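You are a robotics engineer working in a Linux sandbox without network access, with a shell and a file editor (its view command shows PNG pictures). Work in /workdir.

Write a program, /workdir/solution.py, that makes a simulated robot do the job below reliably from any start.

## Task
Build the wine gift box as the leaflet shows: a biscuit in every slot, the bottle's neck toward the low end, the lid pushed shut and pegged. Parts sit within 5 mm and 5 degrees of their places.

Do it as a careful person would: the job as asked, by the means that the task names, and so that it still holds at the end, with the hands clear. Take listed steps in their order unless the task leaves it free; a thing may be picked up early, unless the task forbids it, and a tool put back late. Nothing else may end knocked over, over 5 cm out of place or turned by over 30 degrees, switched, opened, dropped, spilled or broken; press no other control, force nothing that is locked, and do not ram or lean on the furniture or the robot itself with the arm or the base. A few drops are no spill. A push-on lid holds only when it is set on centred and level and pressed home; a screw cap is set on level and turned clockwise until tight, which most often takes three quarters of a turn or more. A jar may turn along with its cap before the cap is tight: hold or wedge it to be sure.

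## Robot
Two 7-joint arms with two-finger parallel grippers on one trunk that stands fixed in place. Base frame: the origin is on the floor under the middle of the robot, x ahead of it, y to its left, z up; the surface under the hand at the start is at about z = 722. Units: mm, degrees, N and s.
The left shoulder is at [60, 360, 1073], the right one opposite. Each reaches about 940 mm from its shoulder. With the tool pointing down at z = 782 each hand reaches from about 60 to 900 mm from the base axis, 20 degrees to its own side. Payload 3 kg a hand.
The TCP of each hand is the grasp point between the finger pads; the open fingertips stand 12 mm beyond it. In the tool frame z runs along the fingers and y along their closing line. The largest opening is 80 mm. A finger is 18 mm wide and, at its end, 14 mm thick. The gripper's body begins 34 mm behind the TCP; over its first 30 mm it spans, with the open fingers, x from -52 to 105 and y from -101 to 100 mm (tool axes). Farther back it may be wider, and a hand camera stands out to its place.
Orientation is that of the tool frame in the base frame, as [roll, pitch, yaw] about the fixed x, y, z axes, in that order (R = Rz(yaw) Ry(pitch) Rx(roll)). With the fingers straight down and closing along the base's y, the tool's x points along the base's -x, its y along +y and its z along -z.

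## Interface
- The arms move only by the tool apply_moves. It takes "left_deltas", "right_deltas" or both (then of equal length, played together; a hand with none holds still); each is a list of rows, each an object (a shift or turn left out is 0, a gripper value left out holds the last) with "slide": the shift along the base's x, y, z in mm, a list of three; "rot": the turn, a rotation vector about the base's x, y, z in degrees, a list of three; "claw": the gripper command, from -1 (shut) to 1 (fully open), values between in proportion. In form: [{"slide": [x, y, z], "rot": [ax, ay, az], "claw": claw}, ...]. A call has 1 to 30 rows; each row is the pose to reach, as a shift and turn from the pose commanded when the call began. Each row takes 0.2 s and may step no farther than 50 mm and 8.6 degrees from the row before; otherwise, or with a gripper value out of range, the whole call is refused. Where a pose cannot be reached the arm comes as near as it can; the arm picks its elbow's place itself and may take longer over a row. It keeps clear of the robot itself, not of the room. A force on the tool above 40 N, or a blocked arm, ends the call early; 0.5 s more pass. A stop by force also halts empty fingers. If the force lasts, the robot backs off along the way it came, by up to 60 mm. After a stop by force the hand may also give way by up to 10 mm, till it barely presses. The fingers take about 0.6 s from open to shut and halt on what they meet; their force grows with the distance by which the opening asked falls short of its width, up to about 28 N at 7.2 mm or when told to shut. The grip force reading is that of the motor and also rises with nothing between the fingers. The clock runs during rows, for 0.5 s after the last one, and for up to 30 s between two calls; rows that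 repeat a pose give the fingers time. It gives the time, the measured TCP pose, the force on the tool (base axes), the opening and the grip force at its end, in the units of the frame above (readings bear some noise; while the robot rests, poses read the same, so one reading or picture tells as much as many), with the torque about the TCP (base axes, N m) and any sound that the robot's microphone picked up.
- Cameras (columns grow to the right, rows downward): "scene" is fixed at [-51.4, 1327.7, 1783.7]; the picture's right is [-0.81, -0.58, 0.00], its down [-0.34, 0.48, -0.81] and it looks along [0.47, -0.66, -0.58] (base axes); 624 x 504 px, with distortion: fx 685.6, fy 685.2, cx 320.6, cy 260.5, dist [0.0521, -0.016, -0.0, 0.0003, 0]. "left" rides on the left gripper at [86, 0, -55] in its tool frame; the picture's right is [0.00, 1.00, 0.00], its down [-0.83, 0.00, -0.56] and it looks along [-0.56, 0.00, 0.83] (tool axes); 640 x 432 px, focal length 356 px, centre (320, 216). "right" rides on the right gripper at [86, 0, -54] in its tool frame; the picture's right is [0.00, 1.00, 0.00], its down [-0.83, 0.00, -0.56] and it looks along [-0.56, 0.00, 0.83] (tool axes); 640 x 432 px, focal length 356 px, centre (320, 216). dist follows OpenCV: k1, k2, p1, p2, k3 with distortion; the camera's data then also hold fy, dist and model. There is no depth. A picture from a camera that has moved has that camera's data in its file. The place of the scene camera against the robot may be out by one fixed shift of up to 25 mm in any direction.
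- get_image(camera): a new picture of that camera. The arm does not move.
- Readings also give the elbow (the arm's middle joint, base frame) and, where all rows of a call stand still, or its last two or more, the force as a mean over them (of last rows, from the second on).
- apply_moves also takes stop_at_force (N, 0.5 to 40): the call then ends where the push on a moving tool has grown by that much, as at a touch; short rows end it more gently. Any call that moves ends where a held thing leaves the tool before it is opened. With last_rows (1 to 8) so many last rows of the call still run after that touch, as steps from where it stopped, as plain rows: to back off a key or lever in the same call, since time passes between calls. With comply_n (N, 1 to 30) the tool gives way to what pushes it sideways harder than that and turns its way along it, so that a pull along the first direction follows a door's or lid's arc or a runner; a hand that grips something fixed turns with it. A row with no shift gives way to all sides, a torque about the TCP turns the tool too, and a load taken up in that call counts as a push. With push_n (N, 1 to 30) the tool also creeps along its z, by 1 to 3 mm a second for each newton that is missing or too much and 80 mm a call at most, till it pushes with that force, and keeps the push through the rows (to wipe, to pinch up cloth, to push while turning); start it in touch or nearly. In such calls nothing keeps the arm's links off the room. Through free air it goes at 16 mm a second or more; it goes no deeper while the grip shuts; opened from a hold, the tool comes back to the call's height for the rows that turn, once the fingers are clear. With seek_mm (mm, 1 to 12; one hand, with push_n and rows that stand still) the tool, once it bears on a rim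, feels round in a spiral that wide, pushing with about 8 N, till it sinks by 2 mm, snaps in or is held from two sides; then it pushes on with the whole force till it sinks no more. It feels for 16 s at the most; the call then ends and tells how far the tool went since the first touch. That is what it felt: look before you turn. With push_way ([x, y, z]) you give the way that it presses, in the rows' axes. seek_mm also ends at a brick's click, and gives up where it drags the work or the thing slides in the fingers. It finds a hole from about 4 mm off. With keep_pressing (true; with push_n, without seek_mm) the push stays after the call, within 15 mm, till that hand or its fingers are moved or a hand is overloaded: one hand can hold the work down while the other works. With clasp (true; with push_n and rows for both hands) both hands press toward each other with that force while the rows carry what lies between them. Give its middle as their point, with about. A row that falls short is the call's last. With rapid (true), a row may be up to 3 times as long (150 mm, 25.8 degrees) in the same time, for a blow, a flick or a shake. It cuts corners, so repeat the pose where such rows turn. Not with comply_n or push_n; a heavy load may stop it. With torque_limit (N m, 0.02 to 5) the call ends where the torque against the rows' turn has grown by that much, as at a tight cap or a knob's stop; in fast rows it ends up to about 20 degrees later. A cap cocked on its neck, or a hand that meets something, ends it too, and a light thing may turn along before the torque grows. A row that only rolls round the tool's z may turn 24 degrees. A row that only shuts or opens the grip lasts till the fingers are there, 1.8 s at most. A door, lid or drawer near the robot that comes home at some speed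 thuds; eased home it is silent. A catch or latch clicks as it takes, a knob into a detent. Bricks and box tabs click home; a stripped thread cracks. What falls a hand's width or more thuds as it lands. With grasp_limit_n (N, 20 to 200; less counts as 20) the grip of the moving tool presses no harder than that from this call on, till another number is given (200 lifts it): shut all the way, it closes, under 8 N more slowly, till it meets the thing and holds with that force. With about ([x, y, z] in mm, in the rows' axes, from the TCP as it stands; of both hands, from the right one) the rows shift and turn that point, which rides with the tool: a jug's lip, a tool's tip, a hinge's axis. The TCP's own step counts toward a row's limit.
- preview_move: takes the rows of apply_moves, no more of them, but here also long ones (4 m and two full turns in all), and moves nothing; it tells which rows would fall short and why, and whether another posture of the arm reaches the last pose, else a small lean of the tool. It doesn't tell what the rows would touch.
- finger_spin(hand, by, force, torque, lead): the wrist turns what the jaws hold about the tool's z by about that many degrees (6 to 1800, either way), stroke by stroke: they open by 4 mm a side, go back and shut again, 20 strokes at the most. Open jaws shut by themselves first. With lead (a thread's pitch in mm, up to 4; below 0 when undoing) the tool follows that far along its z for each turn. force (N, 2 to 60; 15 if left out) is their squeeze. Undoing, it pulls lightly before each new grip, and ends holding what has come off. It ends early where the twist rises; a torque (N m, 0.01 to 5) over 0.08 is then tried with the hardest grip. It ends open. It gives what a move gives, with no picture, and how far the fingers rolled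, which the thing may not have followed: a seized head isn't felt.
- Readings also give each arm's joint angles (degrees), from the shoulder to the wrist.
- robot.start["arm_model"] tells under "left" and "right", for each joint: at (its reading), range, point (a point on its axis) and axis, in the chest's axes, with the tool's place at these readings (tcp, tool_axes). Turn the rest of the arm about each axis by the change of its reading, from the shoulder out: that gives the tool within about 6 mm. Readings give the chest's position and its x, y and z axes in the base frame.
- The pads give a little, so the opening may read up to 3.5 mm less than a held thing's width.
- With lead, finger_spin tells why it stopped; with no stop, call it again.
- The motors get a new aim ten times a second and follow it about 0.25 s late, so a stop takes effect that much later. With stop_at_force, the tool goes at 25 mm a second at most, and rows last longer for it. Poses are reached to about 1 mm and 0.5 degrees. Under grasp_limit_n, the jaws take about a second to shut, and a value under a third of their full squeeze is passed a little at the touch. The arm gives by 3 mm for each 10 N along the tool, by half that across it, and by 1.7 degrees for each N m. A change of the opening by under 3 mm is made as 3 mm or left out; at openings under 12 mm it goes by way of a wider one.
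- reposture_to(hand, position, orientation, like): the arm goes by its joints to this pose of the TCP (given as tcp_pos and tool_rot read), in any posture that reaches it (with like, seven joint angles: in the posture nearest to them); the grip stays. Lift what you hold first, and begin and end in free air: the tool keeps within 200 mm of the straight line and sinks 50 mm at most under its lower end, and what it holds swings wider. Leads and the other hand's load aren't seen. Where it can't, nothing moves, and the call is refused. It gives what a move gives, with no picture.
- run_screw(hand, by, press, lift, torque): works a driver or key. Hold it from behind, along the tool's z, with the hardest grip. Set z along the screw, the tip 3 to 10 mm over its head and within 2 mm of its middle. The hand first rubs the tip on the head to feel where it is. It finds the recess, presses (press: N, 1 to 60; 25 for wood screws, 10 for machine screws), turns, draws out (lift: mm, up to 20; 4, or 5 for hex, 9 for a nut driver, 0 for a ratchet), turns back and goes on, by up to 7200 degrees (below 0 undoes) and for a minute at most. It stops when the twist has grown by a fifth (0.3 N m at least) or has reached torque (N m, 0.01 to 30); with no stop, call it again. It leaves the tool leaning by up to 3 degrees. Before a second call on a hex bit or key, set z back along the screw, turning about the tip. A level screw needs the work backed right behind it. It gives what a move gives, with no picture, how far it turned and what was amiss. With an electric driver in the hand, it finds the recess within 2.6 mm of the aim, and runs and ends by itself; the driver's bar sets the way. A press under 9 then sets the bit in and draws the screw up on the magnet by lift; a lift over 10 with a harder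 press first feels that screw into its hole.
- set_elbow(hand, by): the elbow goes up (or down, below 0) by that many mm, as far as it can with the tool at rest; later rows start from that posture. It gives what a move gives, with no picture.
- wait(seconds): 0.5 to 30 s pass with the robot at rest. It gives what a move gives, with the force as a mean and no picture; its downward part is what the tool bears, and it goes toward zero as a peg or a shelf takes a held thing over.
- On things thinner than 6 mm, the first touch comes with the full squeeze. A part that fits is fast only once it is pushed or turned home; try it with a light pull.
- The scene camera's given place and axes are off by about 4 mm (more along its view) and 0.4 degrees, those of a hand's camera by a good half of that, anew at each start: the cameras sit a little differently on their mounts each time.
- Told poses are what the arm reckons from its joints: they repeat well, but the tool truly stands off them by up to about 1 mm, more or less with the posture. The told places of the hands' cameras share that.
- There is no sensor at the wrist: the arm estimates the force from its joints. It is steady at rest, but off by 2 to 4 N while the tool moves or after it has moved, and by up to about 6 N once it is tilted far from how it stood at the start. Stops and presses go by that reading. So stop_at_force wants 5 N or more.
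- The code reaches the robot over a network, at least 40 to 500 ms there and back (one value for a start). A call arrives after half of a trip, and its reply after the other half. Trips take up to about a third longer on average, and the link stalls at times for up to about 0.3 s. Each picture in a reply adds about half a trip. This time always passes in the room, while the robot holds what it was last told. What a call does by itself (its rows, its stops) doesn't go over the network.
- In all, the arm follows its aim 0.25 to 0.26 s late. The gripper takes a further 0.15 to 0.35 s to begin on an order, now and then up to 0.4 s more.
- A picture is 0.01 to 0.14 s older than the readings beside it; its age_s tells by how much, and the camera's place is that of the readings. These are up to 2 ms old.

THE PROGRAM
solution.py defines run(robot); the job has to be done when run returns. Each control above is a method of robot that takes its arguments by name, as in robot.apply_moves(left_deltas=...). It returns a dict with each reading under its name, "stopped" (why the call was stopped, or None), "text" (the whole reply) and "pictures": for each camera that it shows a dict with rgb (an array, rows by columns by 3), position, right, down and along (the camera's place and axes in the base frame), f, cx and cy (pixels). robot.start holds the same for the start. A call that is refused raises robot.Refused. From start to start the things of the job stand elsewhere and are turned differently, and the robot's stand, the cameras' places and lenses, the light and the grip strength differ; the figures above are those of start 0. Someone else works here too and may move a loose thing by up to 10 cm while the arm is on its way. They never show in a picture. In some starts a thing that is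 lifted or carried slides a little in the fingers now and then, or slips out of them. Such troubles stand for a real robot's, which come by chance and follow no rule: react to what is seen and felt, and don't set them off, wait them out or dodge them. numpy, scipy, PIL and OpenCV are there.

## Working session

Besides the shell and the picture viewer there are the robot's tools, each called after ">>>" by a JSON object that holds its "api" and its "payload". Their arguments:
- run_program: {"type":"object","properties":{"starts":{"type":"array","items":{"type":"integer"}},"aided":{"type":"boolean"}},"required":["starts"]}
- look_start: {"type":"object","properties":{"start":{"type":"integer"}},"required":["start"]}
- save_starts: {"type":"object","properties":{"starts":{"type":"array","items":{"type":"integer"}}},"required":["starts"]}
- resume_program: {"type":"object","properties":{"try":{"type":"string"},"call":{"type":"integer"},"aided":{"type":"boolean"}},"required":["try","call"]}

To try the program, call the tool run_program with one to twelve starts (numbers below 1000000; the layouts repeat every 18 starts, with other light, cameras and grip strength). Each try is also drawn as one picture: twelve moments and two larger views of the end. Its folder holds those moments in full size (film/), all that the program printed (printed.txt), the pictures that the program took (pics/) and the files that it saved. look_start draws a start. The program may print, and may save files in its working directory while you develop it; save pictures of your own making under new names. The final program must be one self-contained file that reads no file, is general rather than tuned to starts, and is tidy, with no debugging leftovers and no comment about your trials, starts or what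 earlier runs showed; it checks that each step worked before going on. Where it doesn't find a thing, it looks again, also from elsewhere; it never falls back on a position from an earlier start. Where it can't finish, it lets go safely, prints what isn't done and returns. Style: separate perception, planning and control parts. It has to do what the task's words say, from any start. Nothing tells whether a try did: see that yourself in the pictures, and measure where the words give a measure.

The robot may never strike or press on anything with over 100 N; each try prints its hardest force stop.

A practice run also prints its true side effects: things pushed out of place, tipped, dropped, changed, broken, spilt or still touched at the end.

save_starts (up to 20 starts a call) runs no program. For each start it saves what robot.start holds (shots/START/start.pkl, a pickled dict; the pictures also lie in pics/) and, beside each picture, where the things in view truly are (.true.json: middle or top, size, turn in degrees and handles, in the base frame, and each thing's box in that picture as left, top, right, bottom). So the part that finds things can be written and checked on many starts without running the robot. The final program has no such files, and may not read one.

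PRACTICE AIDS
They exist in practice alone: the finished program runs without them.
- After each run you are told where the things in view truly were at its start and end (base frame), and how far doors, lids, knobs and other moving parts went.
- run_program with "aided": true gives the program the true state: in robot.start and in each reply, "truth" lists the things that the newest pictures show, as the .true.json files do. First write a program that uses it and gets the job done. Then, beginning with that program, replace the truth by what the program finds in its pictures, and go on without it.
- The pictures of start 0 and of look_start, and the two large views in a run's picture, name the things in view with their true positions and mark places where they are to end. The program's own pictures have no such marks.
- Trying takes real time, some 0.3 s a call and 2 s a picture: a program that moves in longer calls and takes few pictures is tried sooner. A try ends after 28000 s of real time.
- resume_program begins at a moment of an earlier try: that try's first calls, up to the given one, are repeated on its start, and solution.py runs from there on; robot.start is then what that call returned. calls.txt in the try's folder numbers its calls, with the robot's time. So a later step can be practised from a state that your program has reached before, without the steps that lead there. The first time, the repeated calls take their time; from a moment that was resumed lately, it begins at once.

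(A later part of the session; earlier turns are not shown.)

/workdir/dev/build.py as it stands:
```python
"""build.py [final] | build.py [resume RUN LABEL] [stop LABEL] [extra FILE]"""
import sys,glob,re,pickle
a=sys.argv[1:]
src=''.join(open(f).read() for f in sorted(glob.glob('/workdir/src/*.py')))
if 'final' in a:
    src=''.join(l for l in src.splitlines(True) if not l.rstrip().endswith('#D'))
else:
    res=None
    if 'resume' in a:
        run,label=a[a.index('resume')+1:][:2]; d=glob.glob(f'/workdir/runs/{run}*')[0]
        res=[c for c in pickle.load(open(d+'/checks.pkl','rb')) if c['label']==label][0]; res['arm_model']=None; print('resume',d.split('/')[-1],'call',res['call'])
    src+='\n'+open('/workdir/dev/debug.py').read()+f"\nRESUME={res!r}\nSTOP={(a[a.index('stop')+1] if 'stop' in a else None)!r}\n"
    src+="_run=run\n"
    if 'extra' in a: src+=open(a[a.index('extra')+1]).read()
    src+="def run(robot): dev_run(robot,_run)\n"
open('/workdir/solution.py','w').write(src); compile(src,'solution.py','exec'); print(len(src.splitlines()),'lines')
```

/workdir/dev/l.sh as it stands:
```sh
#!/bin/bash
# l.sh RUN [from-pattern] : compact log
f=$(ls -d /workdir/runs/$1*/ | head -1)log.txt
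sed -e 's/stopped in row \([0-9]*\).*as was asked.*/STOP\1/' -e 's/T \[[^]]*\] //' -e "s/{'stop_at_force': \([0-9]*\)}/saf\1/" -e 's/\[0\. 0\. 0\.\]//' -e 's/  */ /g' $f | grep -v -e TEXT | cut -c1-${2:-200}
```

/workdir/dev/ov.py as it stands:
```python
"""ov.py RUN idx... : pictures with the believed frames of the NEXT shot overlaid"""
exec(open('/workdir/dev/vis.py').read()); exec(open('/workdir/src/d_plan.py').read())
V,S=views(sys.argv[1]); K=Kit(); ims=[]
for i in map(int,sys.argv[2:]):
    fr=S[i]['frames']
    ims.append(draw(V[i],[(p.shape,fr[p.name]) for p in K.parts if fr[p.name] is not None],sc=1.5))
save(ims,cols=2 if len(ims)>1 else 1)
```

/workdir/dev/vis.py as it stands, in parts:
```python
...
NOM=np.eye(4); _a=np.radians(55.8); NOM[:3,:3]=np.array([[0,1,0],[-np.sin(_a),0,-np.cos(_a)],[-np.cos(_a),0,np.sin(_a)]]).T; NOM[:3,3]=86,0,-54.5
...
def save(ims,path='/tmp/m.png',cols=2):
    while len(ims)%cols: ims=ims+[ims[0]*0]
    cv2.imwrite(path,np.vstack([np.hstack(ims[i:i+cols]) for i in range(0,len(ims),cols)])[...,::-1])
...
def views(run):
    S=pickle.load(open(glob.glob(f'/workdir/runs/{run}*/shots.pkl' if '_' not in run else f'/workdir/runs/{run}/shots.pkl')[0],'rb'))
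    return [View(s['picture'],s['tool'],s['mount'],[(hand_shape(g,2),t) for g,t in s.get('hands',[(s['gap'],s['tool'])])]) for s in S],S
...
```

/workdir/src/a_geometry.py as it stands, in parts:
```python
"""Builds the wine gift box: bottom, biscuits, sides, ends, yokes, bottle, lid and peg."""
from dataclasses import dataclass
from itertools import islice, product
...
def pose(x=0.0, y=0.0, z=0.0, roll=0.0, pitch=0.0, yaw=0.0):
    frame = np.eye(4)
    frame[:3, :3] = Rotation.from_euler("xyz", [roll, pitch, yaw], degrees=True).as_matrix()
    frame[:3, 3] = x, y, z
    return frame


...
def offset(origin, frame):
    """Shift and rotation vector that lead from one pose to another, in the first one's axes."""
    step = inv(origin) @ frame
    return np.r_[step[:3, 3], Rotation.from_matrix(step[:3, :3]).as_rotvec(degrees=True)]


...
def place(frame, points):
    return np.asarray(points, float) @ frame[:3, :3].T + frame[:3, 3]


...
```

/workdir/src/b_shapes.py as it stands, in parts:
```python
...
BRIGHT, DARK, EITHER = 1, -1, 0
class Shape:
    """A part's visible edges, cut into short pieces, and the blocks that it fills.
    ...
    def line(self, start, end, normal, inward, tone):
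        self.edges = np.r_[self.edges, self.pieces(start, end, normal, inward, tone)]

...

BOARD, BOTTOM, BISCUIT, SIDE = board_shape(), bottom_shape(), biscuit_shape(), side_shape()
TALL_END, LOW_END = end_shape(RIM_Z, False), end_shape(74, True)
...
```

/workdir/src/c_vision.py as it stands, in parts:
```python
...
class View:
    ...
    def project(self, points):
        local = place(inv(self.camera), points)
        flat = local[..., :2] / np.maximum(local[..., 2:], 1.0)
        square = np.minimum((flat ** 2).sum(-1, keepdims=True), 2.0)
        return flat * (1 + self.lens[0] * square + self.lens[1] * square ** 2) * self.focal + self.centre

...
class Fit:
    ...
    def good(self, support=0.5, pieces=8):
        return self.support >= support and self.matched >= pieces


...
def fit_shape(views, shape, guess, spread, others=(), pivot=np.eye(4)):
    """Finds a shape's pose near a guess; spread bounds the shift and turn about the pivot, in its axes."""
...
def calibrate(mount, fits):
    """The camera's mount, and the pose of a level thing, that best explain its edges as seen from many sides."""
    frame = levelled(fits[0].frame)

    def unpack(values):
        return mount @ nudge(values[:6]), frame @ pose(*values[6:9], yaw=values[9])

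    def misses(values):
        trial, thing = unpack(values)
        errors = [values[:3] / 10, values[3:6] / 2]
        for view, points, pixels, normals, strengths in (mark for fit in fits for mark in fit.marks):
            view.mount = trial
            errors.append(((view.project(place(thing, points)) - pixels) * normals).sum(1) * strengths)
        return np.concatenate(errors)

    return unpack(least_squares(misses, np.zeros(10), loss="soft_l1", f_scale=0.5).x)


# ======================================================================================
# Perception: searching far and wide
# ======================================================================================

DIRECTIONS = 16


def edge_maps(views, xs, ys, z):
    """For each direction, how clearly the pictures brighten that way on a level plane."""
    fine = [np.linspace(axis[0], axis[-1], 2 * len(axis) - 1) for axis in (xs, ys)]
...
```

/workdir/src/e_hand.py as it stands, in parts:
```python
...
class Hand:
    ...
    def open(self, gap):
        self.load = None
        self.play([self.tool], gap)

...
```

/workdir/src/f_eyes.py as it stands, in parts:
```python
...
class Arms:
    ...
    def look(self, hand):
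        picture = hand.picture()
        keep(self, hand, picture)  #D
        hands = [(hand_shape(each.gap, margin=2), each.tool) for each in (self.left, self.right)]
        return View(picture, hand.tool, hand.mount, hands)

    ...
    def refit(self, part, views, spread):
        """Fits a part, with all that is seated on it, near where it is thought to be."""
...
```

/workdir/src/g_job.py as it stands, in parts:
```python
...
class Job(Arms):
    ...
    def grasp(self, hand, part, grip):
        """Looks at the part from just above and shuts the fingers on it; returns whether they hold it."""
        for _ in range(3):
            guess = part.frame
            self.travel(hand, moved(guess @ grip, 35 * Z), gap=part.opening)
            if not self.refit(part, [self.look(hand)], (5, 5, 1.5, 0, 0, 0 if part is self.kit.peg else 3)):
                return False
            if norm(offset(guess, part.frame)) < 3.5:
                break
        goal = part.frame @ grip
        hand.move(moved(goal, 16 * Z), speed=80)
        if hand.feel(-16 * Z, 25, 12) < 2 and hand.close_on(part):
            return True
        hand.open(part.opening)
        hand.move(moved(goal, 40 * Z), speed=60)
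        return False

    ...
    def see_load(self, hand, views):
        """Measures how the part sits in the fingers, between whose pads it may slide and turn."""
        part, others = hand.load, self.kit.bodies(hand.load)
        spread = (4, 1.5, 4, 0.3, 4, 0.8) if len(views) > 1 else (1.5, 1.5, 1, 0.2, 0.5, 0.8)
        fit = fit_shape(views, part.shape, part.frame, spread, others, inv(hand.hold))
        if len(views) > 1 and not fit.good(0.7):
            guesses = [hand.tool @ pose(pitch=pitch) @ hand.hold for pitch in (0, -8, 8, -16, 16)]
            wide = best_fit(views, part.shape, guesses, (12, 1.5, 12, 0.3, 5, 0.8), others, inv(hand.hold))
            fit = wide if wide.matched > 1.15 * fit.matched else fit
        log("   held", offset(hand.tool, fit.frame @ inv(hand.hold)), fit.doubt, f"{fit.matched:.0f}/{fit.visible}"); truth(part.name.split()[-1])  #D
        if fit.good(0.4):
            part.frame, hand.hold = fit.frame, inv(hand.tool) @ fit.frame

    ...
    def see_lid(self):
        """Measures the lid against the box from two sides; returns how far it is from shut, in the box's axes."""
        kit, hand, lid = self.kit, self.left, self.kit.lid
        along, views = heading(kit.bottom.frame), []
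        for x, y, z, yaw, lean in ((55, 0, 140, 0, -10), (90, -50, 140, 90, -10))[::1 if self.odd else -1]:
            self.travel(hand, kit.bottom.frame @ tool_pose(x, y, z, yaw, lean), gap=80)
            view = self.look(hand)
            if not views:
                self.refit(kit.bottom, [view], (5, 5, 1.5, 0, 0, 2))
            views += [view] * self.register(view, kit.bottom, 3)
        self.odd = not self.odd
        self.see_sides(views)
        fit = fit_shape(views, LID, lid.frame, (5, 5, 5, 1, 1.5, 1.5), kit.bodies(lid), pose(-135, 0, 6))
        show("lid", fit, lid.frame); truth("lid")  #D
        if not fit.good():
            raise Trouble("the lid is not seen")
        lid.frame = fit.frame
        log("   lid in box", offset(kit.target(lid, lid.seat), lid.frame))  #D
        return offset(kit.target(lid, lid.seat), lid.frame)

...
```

View /tmp/m.png

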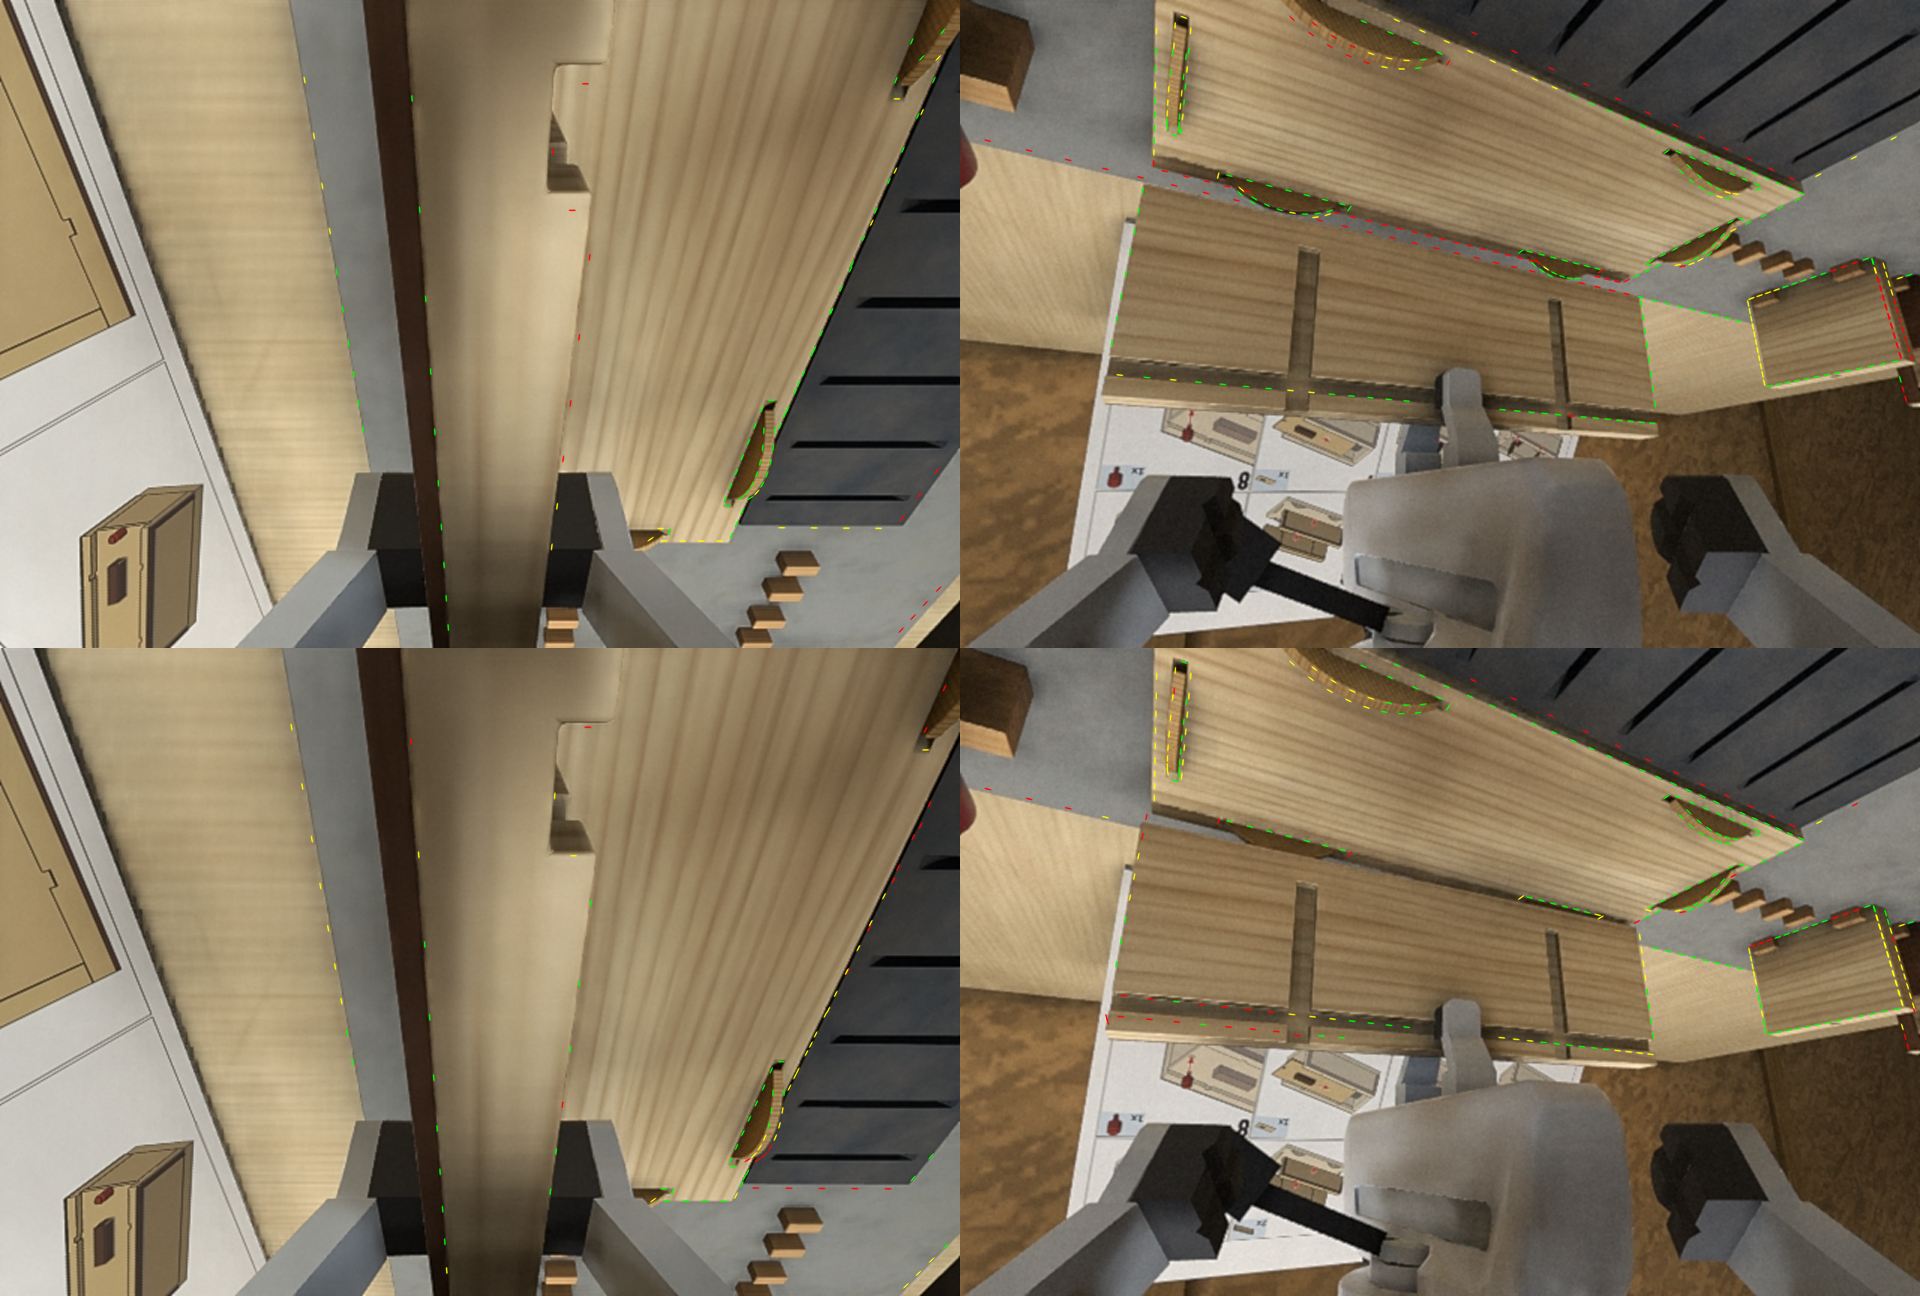

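```bash
cd /workdir && cat > /tmp/t.py <<'E'
exec(open('/workdir/dev/vis.py').read())
ims=[]
for run,idx in (('013_start1',(41,42,45)),('013_start2',(44,45,48))):
    V,S=views(run)
    print(run,offset(NOM,S[-2]['mount']))
    for i in idx:
        v=V[i]; g=S[i]['gap']; sc=4
        im=cv2.resize(v.rgb.astype(np.uint8),None,fx=sc,fy=sc,interpolation=cv2.INTER_CUBIC)
        for w in (-1,1):
            for a,b in (((9,w*g/2,12),(9,w*g/2,-9)),((9,w*g/2,12),(9,w*(g/2+14),12)),((9,w*(g/2+14),-9),(9,w*(g/2+14),12))):
                p=(v.project(place(v.tool,[a,b]))+.5)*sc-.5
                cv2.line(im,tuple((p[0]*16).astype(int)),tuple((p[1]*16).astype(int)),(0,255,0),1,cv2.LINE_AA,4)
        ims.append(im[295*sc:420*sc,200*sc:440*sc])
save(ims[0:1]+ims[3:4]+ims[1:2]+ims[4:5]+ims[2:3]+ims[5:6])
E
python3 /tmp/t.py; sed -n 1,45p runs/013_start2/log.txt | grep -e fit -e board | cut -c1-200
```

```text
013_start1 [-1.79  0.46 -1.77 -0.02 -0.01 -0.14]
013_start2 [ 0.53  0.06  0.51 -0.25 -0.35  0.15]
   fit kit [722.96 194.42 733.68   0.     0.     0.04] doubt [0.08 0.04 0.08 0.   0.   0.02] 812/1222
   fit bottom [-0.66  0.68  1.72 -0.   -0.    0.73] doubt [0.11 0.17 0.21 0.   0.   0.07] 192/284
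   fit cal [ 0.05  0.37  0.19  0.22 -0.04  0.2 ] doubt [0.14 0.05 0.09 0.08 0.08 0.04] 187/188
   fit cal [-0.1   0.33 -0.2   0.19 -0.13  0.13] doubt [0.14 0.06 0.07 0.06 0.06 0.04] 176/177
   fit cal [ 0.08 -0.11  0.    0.2   0.14 -0.1 ] doubt [0.19 0.11 0.06 0.05 0.07 0.08] 180/188
   fit cal [ 0.12  0.02  0.42  0.12 -0.11 -0.13] doubt [0.15 0.06 0.12 0.09 0.07 0.05] 142/142
   fit cal [ 0.25 -0.06  0.5   0.06  0.04 -0.12] doubt [0.17 0.06 0.12 0.11 0.06 0.04] 122/123
   fit cal [ 0.54 -0.91  0.13  0.05  0.06 -0.13] doubt [0.2  0.06 0.14 0.12 0.08 0.03] 129/129
   fit cal [-0.79 -0.17  0.14  0.06  0.04 -0.09] doubt [0.12 0.06 0.12 0.09 0.07 0.05] 142/144
   fit cal [ 0.6  -0.05 -0.52  0.01  0.01 -0.02] doubt [0.27 0.06 0.1  0.11 0.05 0.03] 130/132
   fit cal [-0.38 -0.39 -0.62 -0.04  0.04  0.09] doubt [0.25 0.05 0.12 0.12 0.07 0.03] 126/126
   fit cal [ 0.36  0.48  0.03 -0.    0.06 -0.19] doubt [0.16 0.06 0.1  0.13 0.09 0.04] 144/144
board [725.52 191.16 733.63   0.    -0.    -0.27] bottom [800.49 190.96 751.61   0.     0.   -90.23] mount [ 85.66   0.53 -54.11 -34.45  -0.21  90.32]
   fit peg [883.74 152.05 733.42  -0.     0.     0.  ] doubt [1.07 0.28 0.99 0.   0.   0.  ] 21/23
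```

View /tmp/m.png

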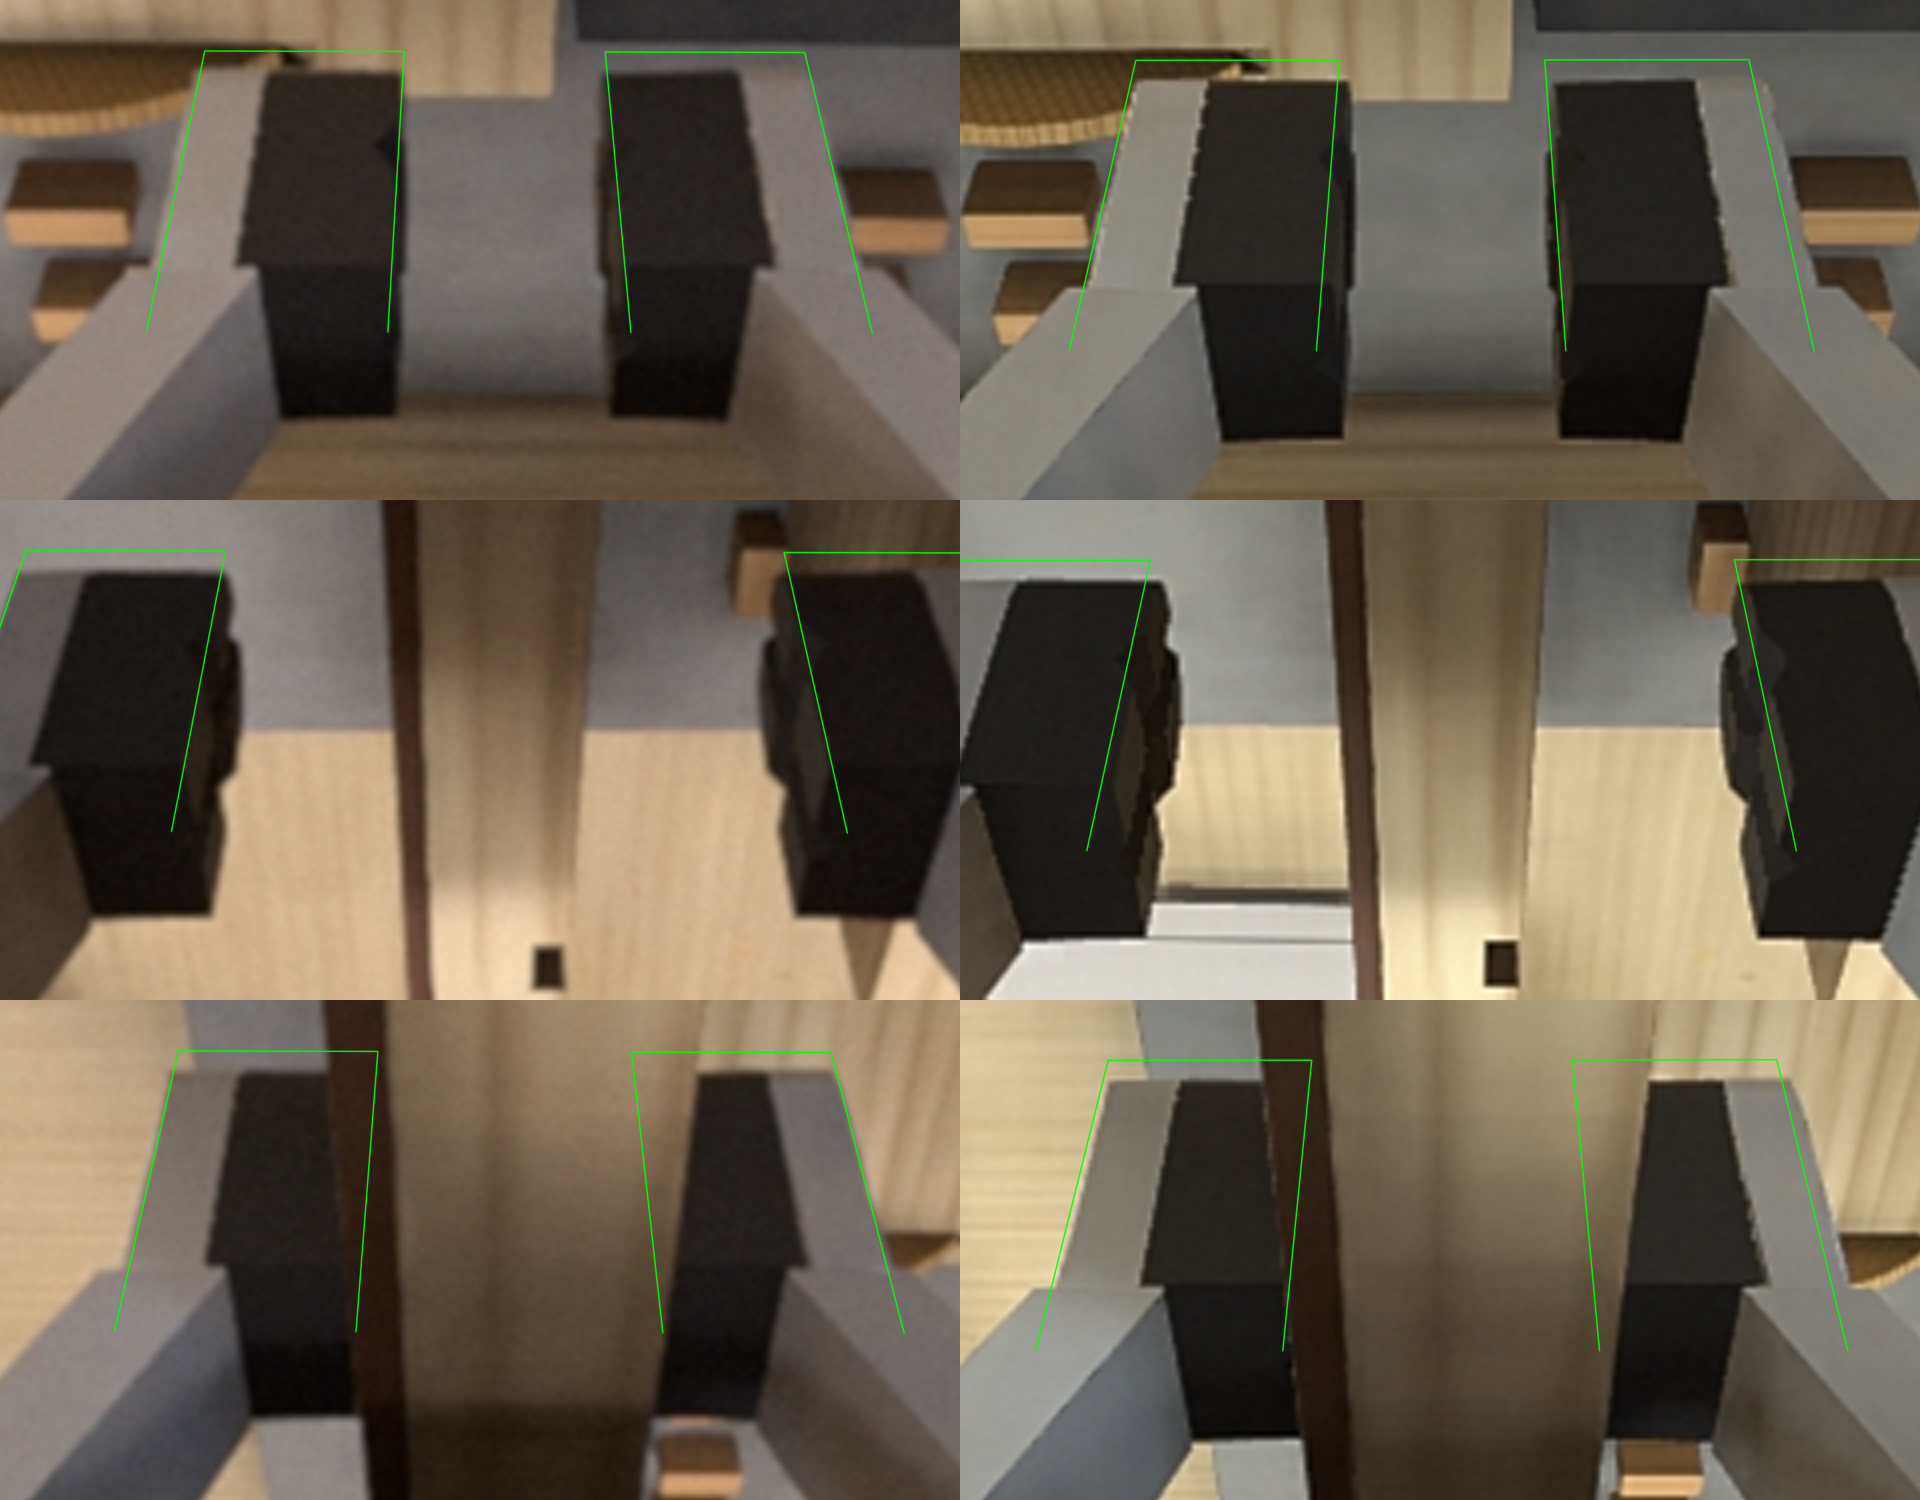

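```bash
cd /workdir && python3 - <<'E'
def sub(f,a,b,n=1):
    s=open(f).read(); assert s.count(a)>=1,(f,a); open(f,'w').write(s.replace(a,b,n))
sub('src/b_shapes.py','''BOARD, BOTTOM, BISCUIT, SIDE =''','''def pad_shape(y):
    """The line where a finger's dark pad meets its pale body, in the tool's frame."""
    shape = Shape(piece=3.0)
    shape.line((8, y, 10.5), (8, y, -1.5), X, -np.sign(y) * Y, DARK)
    return shape


BOARD, BOTTOM, BISCUIT, SIDE =''')
sub('src/c_vision.py','''    return unpack(least_squares(misses, np.zeros(10), loss="soft_l1", f_scale=0.5).x)
''','''    return unpack(least_squares(misses, np.zeros(10), loss="soft_l1", f_scale=0.5).x)


def centred_on_fingers(view, gap):
    """The camera's mount, shifted sideways so that the fingers are where the picture shows them."""
    view = copy(view)
    view.hands = []
    fits = [fit_shape([view], pad_shape(way * (gap / 2 + 9.8)), view.tool, (0, 4, 0, 0, 0, 0)) for way in (-1, 1)]
    shift = np.mean([offset(view.tool, fit.frame)[1] for fit in fits])
    log("   fingers", [(round(offset(view.tool, fit.frame)[1], 2), round(fit.matched, 1)) for fit in fits], shift)  #D
    return pose(y=-shift) @ view.mount if all(fit.good(0.7, 3) for fit in fits) and abs(shift) < 2 else view.mount
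''')
sub('src/c_vision.py','''        return self.support >= support and self.matched >= pieces''','''        return bool(self.support >= support and self.matched >= pieces)''')
sub('src/a_geometry.py','from dataclasses','from copy import copy\nfrom dataclasses')
E
cat >> dev/vis.py <<'E'
def log(*a): print(*a)
E
cat > /tmp/t.py <<'E'
exec(open('/workdir/dev/vis.py').read())
for run in ('013_start1','013_start2','012_start1'):
    V,S=views(run); print(run)
    for i in (3,6,9,16,20,24,41):
        V[i].mount=S[41]['mount']; print(i,S[i]['gap'],end=''); centred_on_fingers(V[i],S[i]['gap'])
E
python3 /tmp/t.py | sed 's/np.float64//g'
```

```text
013_start1
3 79.9   fingers [((-0.15), (4.0)), ((-0.03), (4.0))] -0.0919605551442686
6 79.9   fingers [((-0.14), (4.0)), ((0.06), (4.0))] -0.04016542189106076
9 79.9   fingers [((-0.17), (4.0)), ((0.14), (4.0))] -0.015346241646341241
16 79.9   fingers [((-0.16), (4.0)), ((-0.02), (4.0))] -0.08893882527377173
20 3.3   fingers [((0.28), (4.0)), ((-0.57), (4.0))] -0.14218298128940887
24 3.3   fingers [((0.3), (4.0)), ((-0.63), (4.0))] -0.1663066208264894
41 14.1   fingers [((0.14), (4.0)), ((-0.44), (4.0))] -0.14934353841550774
013_start2
3 80.0   fingers [((0.09), (4.0)), ((0.78), (4.0))] 0.4381167480374728
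6 80.0   fingers [((0.09), (4.0)), ((0.85), (4.0))] 0.4734428724559052
9 80.0   fingers [((0.08), (4.0)), ((0.92), (4.0))] 0.49888611360489676
16 25.8   fingers [((0.63), (4.0)), ((0.58), (4.0))] 0.6081910481834143
20 79.6   fingers [((0.1), (4.0)), ((0.82), (4.0))] 0.4634881243023443
24 13.9   fingers [((0.72), (4.0)), ((0.49), (4.0))] 0.6035651979955787
41 18.1   fingers [((0.76), (4.0)), ((0.42), (4.0))] 0.5923927572287084
012_start1
3 79.9   fingers [((-0.31), (4.0)), ((0.16), (4.0))] -0.07698658595893448
6 79.9   fingers [((-0.3), (4.0)), ((0.22), (4.0))] -0.03654853284785986
9 79.9   fingers [((-0.32), (4.0)), ((0.27), (4.0))] -0.024634798188856166
16 79.9   fingers [((-0.32), (4.0)), ((0.15), (4.0))] -0.0872544293692954
20 3.3   fingers [((0.27), (4.0)), ((-0.55), (4.0))] -0.13863424099776012
24 3.3   fingers [((0.28), (4.0)), ((-0.58), (4.0))] -0.15039334904186674
41 17.8   fingers [((0.12), (4.0)), ((-0.44), (4.0))] -0.15934820121692894
```

```bash
cd /workdir && python3 - <<'E'
def sub(f,a,b,n=1):
    s=open(f).read(); assert s.count(a)>=1,(f,a); open(f,'w').write(s.replace(a,b,n))
sub('src/c_vision.py',''' if all(fit.good(0.7, 3) for fit in fits) and abs(shift) < 2 else''',''' if all(fit.good(0.7, 3) for fit in fits) else''')
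sub('src/c_vision.py','''    log("   fingers", [(round(offset(view.tool, fit.frame)[1], 2), round(fit.matched, 1)) for fit in fits], shift)  #D''','''    log("   fingers", np.array([(offset(view.tool, fit.frame)[1], fit.matched) for fit in fits]).ravel())  #D''')
g='src/g_job.py'
sub(g,'''            if not self.refit(part, [self.look(hand)], (5, 5, 1.5, 0, 0, 0 if part is self.kit.peg else 3)):''','''            view = self.look(hand)
            hand.mount = view.mount = centred_on_fingers(view, hand.gap)
            if not self.refit(part, [view], (5, 5, 1.5, 0, 0, 0 if part is self.kit.peg else 3)):''')
sub(g,'''spread = (4, 1.5, 4, 0.3, 4, 0.8) if len(views) > 1 else (1.5, 1.5, 1, 0.2, 0.5, 0.8)''','''spread = (4, 0, 4, 0, 4, 0) if len(views) > 1 else (1.5, 0, 1, 0, 0.5, 0)''')
sub(g,'(12, 1.5, 12, 0.3, 5, 0.8)','(12, 0, 12, 0, 5, 0)')
E
python3 dev/build.py resume 013_start2 biscuit_6
```

```text
resume 013_start2 call 200
1449 lines
```

>>> {"api": "resume_program", "payload": {"try": "013_start2", "call": 200, "aided": true}}

```text
start 2: the program ran to its end; ended at 371 s after 56 calls; force stops 0; side effects: gb side0 is still touched; picture: runs/014_start2/film.png
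truly, at the start (base frame, mm): beech biscuit middle [675.0, 305.0, 749.0], turned 0.0 degrees; beech biscuit middle [675.0, 271.0, 749.0], turned 0.0 degrees; beech biscuit middle [675.0, 237.0, 749.0], turned 0.0 degrees; beech biscuit middle [675.0, 203.0, 749.0], turned 0.0 degrees; beech biscuit middle [675.0, 169.0, 749.0], turned 0.0 degrees; beech biscuit middle [675.0, 135.0, 749.0], turned 0.0 degrees; trimmed box side middle [725.0, 384.0, 779.0], turned 0.0 degrees; trimmed box side middle [725.0, 439.0, 779.0], turned 0.0 degrees; tall box end middle [650.0, 498.0, 779.0], turned 0.0 degrees; low box end middle [800.0, 498.0, 771.0], turned 0.0 degrees; walnut body yoke middle [650.0, 555.0, 754.0], turned 0.0 degrees; walnut neck yoke middle [800.0, 555.0, 761.0], turned 0.0 degrees; small wine bottle middle [725.0, -25.0, 769.0], turned 0.0 degrees; thin pine lid middle [725.0, -145.0, 759.0], turned 0.0 degrees; red lid peg middle [883.0, 151.0, 750.0], turned 0.0 degrees
truly, at the end (base frame, mm): beech biscuit middle [723.0, 277.0, 751.0], turned 90.0 degrees; beech biscuit middle [776.0, 327.0, 751.0], turned 0.0 degrees; beech biscuit middle [723.0, 107.0, 751.0], turned -90.0 degrees; beech biscuit middle [776.0, 56.0, 751.0], turned 0.0 degrees; trimmed box side middle [723.0, 194.0, 825.0], turned -91.0 degrees; trimmed box side middle [832.0, 192.0, 797.0], turned 90.0 degrees; tall box end middle [650.0, 498.0, 779.0], turned 0.0 degrees; low box end middle [800.0, 498.0, 771.0], turned 0.0 degrees; walnut body yoke middle [650.0, 555.0, 754.0], turned 0.0 degrees; walnut neck yoke middle [800.0, 555.0, 761.0], turned 0.0 degrees; small wine bottle middle [725.0, -25.0, 769.0], turned 0.0 degrees; thin pine lid middle [725.0, -145.0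, 759.0], turned 0.0 degrees; red lid peg middle [675.0, 90.0, 751.0], turned 179.0 degrees; slotted box bottom middle [777.0, 192.0, 743.0], turned -90.0 degrees; gift box parts board middle [725.0, 190.0, 743.0], turned -90.0 degrees; gift box leaflet middle [1052.0, 238.0, 855.0], turned -92.0 degrees
   caught far side 11.5
trouble: the bottom is not where it was
real 298 calls 256 pictures 14
```

```bash
cd /workdir && bash dev/l.sh 014_start2 170 | grep -v '^ truth (7[0-9][0-9], 19[0-9], 743' | sed -n '10,200p' | cut -c1-150; python3 dev/ov.py 014_start2 8 12 13
```

```text
#208 t290.4 l n2 [0. 0. 0.] -> [726.1 439.7 813.2] lag [0.6 0.2 0.3] [179.8 0.2 179.7] F [ 1.1 -1.2 0.3] gap 17.9 34.0 q4,7 98.2 0.4 
#209 t292.0 l n5 [ 0. 0. 25.] -> [725.2 439.5 837.8] lag [-0.3 0. -0.1] [179.8 0. 179.8] F [ 0.9 -2.7 -3.3] gap 17.9 33.9 q4,7 98.8 0.0 
#210 t297.9 l n24 [ 105.48 -247.22 20.37] [-0. -0. 90.] -> [831.1 191.9 858.4] lag [ 0.1 -0.3 0.1] [179.8 0.1 -90.4] F [-1.4 0.1 -1.1] gap 17.9 34.1 q
#212 t302.3 r n16 [204.93 416.89 -95.5 ] [ 17.69 -32.38 -2.48] 1.0 -> [684.1 117.2 904.1] lag [-0.6 0.4 -0.4] [ 179.8 36.9 -152.7] F [ 0.6 -0.4 1.2] g
#213 picture 1 left
 fit bottom [-0.41 1.63 -0.99 0. -0. 0.14] doubt [0.29 0.22 0.32 0. 0. 0.06] 51/54
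#214 picture 2 right
 fit register [ 0.64 -3.15 0.29 0.03 -0.13 0.49] doubt [0.07 0.19 0.16 0.09 0.07 0.08] 152/199
 held [ 2.54 -0. -0.25 0. 0.27 0. ] [0.19 0. 0.09 0. 0.06 0. ] 39/62
 truth (683, 667, 767, 0, 0) (831, 190, 824, 90, 0)
 miss [ 1.64 3.07 -11.23 0.27 -0. 0.14]
#215 t304.9 l n2 [1.64 3.07 0. ] [ 0.27 -0. 0.14] -> [832.3 195.4 858. ] lag [-0.3 0.1 -0.3] [179.8 0.1 -90. ] F [ 0.8 -1.6 -0.2] gap 17.9 34.1 q4,7 5
#216 t306.5 l n5 [ 0. 0. -11.23] saf8 -> [832.2 195.3 846.5] lag [-0.4 -0. -0.6] [179.8 0.1 -90. ] F [-0.2 -1.2 0.1] gap 17.9 34.2 q4,7 51.7 101.3 
#217 picture 3 left
 fit bottom [-1.38 -0.1 0.33 -0. 0. -0.12] doubt [0.49 0.29 0.39 0. 0. 0.06] 46/53
#218 picture 4 right
 fit register [ 1.42 0.09 -0.48 0.02 0.03 0.15] doubt [0.07 0.21 0.17 0.1 0.08 0.09] 152/199
 held [-3.35 -0. 0.16 0. 0.32 0. ] [0.12 0. 0.09 0. 0.06 0. ] 43/62
 truth (683, 667, 767, 0, 0) (832, 194, 813, 90, 0)
 miss [-0.11 -2.09 0.45 0.32 -0. -0.12]
#219 t309.2 l n2 [-0.11 -2.09 0.45] [ 0.32 -0. -0.12] -> [832.2 193.2 847.4] lag [-0.3 -0. -0.1] [-180. 0.8 -90. ] F [ 0.6 -0.2 -1.2] gap 17.9 34.1 q4
#220 t311.4 l n7 [ 0. 0. -10.] saf8 -> [833.3 192.9 842. ] lag [ 0.8 -0.3 -0. ] [-180. 0.4 -90. ] F [ 1.7 -0.5 2.2] gap 17.9 34.0 q4,7 50.8 101.5 STOP
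>> caught far side 11.5
#221 t312.6 l n3 [0. 0. 8.5] -> [832.4 193.3 849.7] lag [-0.1 0.1 -0.8] [-180. 0.5 -90. ] F [ 0.5 -1. -1.1] gap 17.9 33.9 q4,7 51.5 101.5 
#222 picture 5 left
 fit bottom [-0.52 -0.83 0.72 -0. 0. 0.02] doubt [0.61 0.33 0.44 0. 0. 0.06] 46/53
#223 picture 6 right
 fit register [ 0.47 0.86 -0.71 0.03 -0.01 -0.01] doubt [0.07 0.2 0.17 0.09 0.08 0.09] 152/199
 held [-0.4 -0. -0.26 0. 0.01 0. ] [0.12 0. 0.09 0. 0.06 0. ] 43/61
 truth (683, 667, 767, 0, 0) (833, 192, 816, 90, 0)
 miss [-0.83 0.14 -2.54 -0. -0. -0.07]
#224 t314.4 l n2 [-0.83 0.14 0. ] [-0. -0. -0.07] -> [831.9 193.3 850.1] lag [ 0.2 -0.1 -0.4] [-180. 0.4 -90. ] F [ 2. -1. -0.4] gap 17.9 33.8 q4,7 52
#225 t315.2 l n1 [ 0. 0. -2.54] saf8 -> [832.1 193.3 847. ] lag [ 0.4 -0.1 -1. ] [-180. 0.4 -90. ] F [-0.1 -1.5 -0.7] gap 17.9 34.2 q4,7 51.9 101.5 
#226 t317.2 l n7 [ 0. 0. -10.] saf8 -> [832.3 193.5 838. ] lag [0.6 0.1 0. ] [-180. 0.4 -90. ] F [-0.4 -0.4 -0.4] gap 17.9 34.2 q4,7 51.6 101.5 
#227 picture 7 left
 fit bottom [1.31 0.19 0.03 0. 0. 0.02] doubt [0.28 0.23 0.27 0. 0. 0.06] 42/49
#228 picture 8 right
 fit register [-1.26 -0.06 -0.14 0.09 0.07 0.02] doubt [0.08 0.23 0.2 0.11 0.1 0.1 ] 128/146
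 held [ 0.99 0. -0.93 0. 0.07 0. ] [0.12 0. 0.1 0. 0.06 0. ] 41/72
 truth (683, 667, 767, 0, 0) (832, 192, 804, 90, 0)
#229 t320.1 l n5 [ 0. 0. -8.88] saf8 -> [832. 193.5 831.2] lag [0.3 0.1 2.1] [-180. 0.4 -90. ] F [-0.1 -0.3 4.4] gap 17.9 34.2 q4,7 51.2 101.5 
 short 2.123022949861695
#230 t322.1 l n1 [0. 0. 0.] -0.3125 -> [831.9 193.5 831.1] lag [0.2 0.1 2. ] [-180. 0.4 -90. ] F [ 0.8 -0.6 1.4] gap 27.9 0.1 q4,7 51.5 101.5 
#231 t324.3 l n8 [ 0. 0. 50.] -> [831.5 193.4 879.1] lag [-0.2 0. 0. ] [-180. 0.4 -90. ] F [-1. -0.7 -1.7] gap 27.9 0.0 q4,7 52.3 101.5 
#232 picture 9 left
 fit bottom [-0.48 0.6 -0.09 0. 0. -0.07] doubt [0.29 0.24 0.37 0. 0. 0.06] 52/57
#233 picture 10 right
 fit register [ 0.44 -0.61 0.16 -0.01 -0.05 0.05] doubt [0.08 0.22 0.24 0.2 0.11 0.1 ] 112/126
#234 t329.0 r n16 [-204.73 -416.79 95.5 ] [-17.83 32.42 2.3 ] -> [ 479.5 -299.9 999.9] lag [-0.5 0.1 -0.1] [ 179.9 -0.2 -150. ] F [0.2 0.9 0. ] gap 80
 fit seated far side [ 0.21 -0.4 0.22 -0.55 -0.05 -0.18] doubt [0.12 0.41 0.1 0.27 0.06 0.05] 96/137
 truth (683, 667, 767, 0, 0) (832, 192, 797, 90, 0)
== far_side at call 234 t=324.3 real 259
 preview left hand would fall short: row 4, 5 (row 4: joint 7 at its end (1 is at the shoulder); short by 196.0 mm and 110.0 degrees; anoth
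 preview left hand would fall short: row 3, 4 (row 3: joint 7 at its end (1 is at the shoulder); short by 75.0 mm and 1.0 degrees; another 
 preview left hand would fall short: row 4, 5 (row 4: joint 7 at its end (1 is at the shoulder); short by 198.0 mm and 111.0 degrees; anoth
 preview left hand would fall short: row 2, 3, 4 (row 2: joint 7 at its end (1 is at the shoulder); short by 7.0 mm and 6.0 degrees; anothe
 preview left hand would fall short: row 4, 5 (row 4: joint 7 at its end (1 is at the shoulder); short by 193.0 mm and 108.0 degrees; anoth
grip near side [682.37 674.13 801.86 -0. 12. 179.55] 0
#241 t337.2 l n30 [-118.59 381.78 -8.83] [ -8.08 -8.51 145.25] -0.012499999999999956 -> [713.4 574. 870.4] lag [ 0.3 -1.1 0.1] [175.8 -7.2 55.5] F [ 0
#242 t339.9 l n11 [-30.74 98.98 -33.39] [ 5.8 -2.45 -55.39] -> [682.2 673.9 836.6] lag [-0.2 -0.2 -0.3] [179.8 -11.9 -0.3] F [ 2.2 -1.2 0.1] gap 39.9 
#243 picture 11 left
 fingers [-0.03 4. 0.06 4. ]
 fit near side [-0.66 -6.26 -0.02 0. 0. 0.18] doubt [0.12 0.06 0.43 0. 0. 0.06] 32/32
 truth (683, 667, 767, 0, 0) (832, 192, 797, 90, 0)
#244 t341.7 l n5 [-0.71 -6.26 -0.02] [ 0. -0. 0.18] -0.012499999999999956 -> [681.6 667.7 836.6] lag [-0.1 -0.2 -0.2] [179.9 -11.9 -0.3] F [ 1.1 -0.8 
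#245 picture 12 left
 fingers [-0.04 4. 0.04 4. ]
 fit near side [ 0.03 0.12 -0.04 -0. 0. 0.16] doubt [0.13 0.05 0.46 0. 0. 0.07] 30/32
 truth (683, 667, 767, 0, 0) (832, 192, 797, 90, 0)
#246 t342.9 l n2 [ 0.03 0.12 -19.04] [-0. -0. 0.16] -> [681.4 667.9 817.1] lag [-0.3 -0.1 -0.7] [179.8 -11.9 -0.3] F [-0.1 -1.1 1.8] gap 39.9 0.1 q4,7
#247 t344.7 l n6 [ 0. 0. -16.] saf12 -> [681.5 668.1 801.5] lag [-0.2 0.1 -0.3] [179.9 -11.9 -0.3] F [-0.7 -1.6 2.6] gap 39.9 0.1 q4,7 98.4 -184.7 
#248 t345.9 l n1 [0. 0. 0.] -1.0 -> [681.5 668. 801.5] lag [-0.2 0. -0.3] [179.9 -11.9 -0.3] F [-0.7 -1.6 2.6] gap 17.9 34.1 q4,7 98.4 -184.7 
#249 t346.9 l n2 [0. 0. 0.] -> [681.5 668. 801.5] lag [-0.2 0. -0.3] [179.9 -11.9 -0.3] F [-0.7 -1.7 2.6] gap 17.9 33.8 q4,7 98.4 -184.7 
#250 t348.4 l n5 [ 0. 0. 25.] -> [681.9 667.9 826.6] lag [ 0.2 -0.1 -0.2] [179.9 -11.9 -0.3] F [ 1.5 -0.1 -2.7] gap 17.9 34.0 q4,7 99.3 -185.5 
#251 t356.1 l n30 [ 16.23 -185.51 120.69] [-11.08 4.63 105.51] -> [697.6 481.7 947.5] lag [-0.3 -0.8 0. ] [177.2 -2. 105.5] F [ 2.5 -0.6 -2.4] gap 17.
#252 t362.6 l n30 [ 20.66 -236.11 0. ] [ -5.35 11.02 134.51] -> [718.6 245.9 947.2] lag [ 0. -0.5 -0.3] [-177.4 -9.7 -119.9] F [-0.2 -0.6 -0.5] gap 17
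#253 t366.2 l n15 [ 4.43 -50.59 -87.58] [-1.24 3.03 28.78] -> [722.8 195.4 860. ] lag [-0.2 -0.4 0.1] [-180. -12.1 -90.6] F [ 0.6 -0.8 -0.3] gap 17.9 
#255 t370.4 r n15 [ 97.8 415.84 -96.98] [ 17.83 -32.45 -2.32] 1.0 -> [576.7 116.5 902.9] lag [-1.1 0.7 -0.1] [ 179.8 36.9 -152.6] F [-0.2 -0.9 3. ] ga
#256 picture 13 left
 fit bottom [ 0. 0.63 0.06 -0. -0. 0. ] doubt [2.5 0.76 0.72 0. 0. 0.27] 7/10
>> trouble: the bottom is not where it was
```

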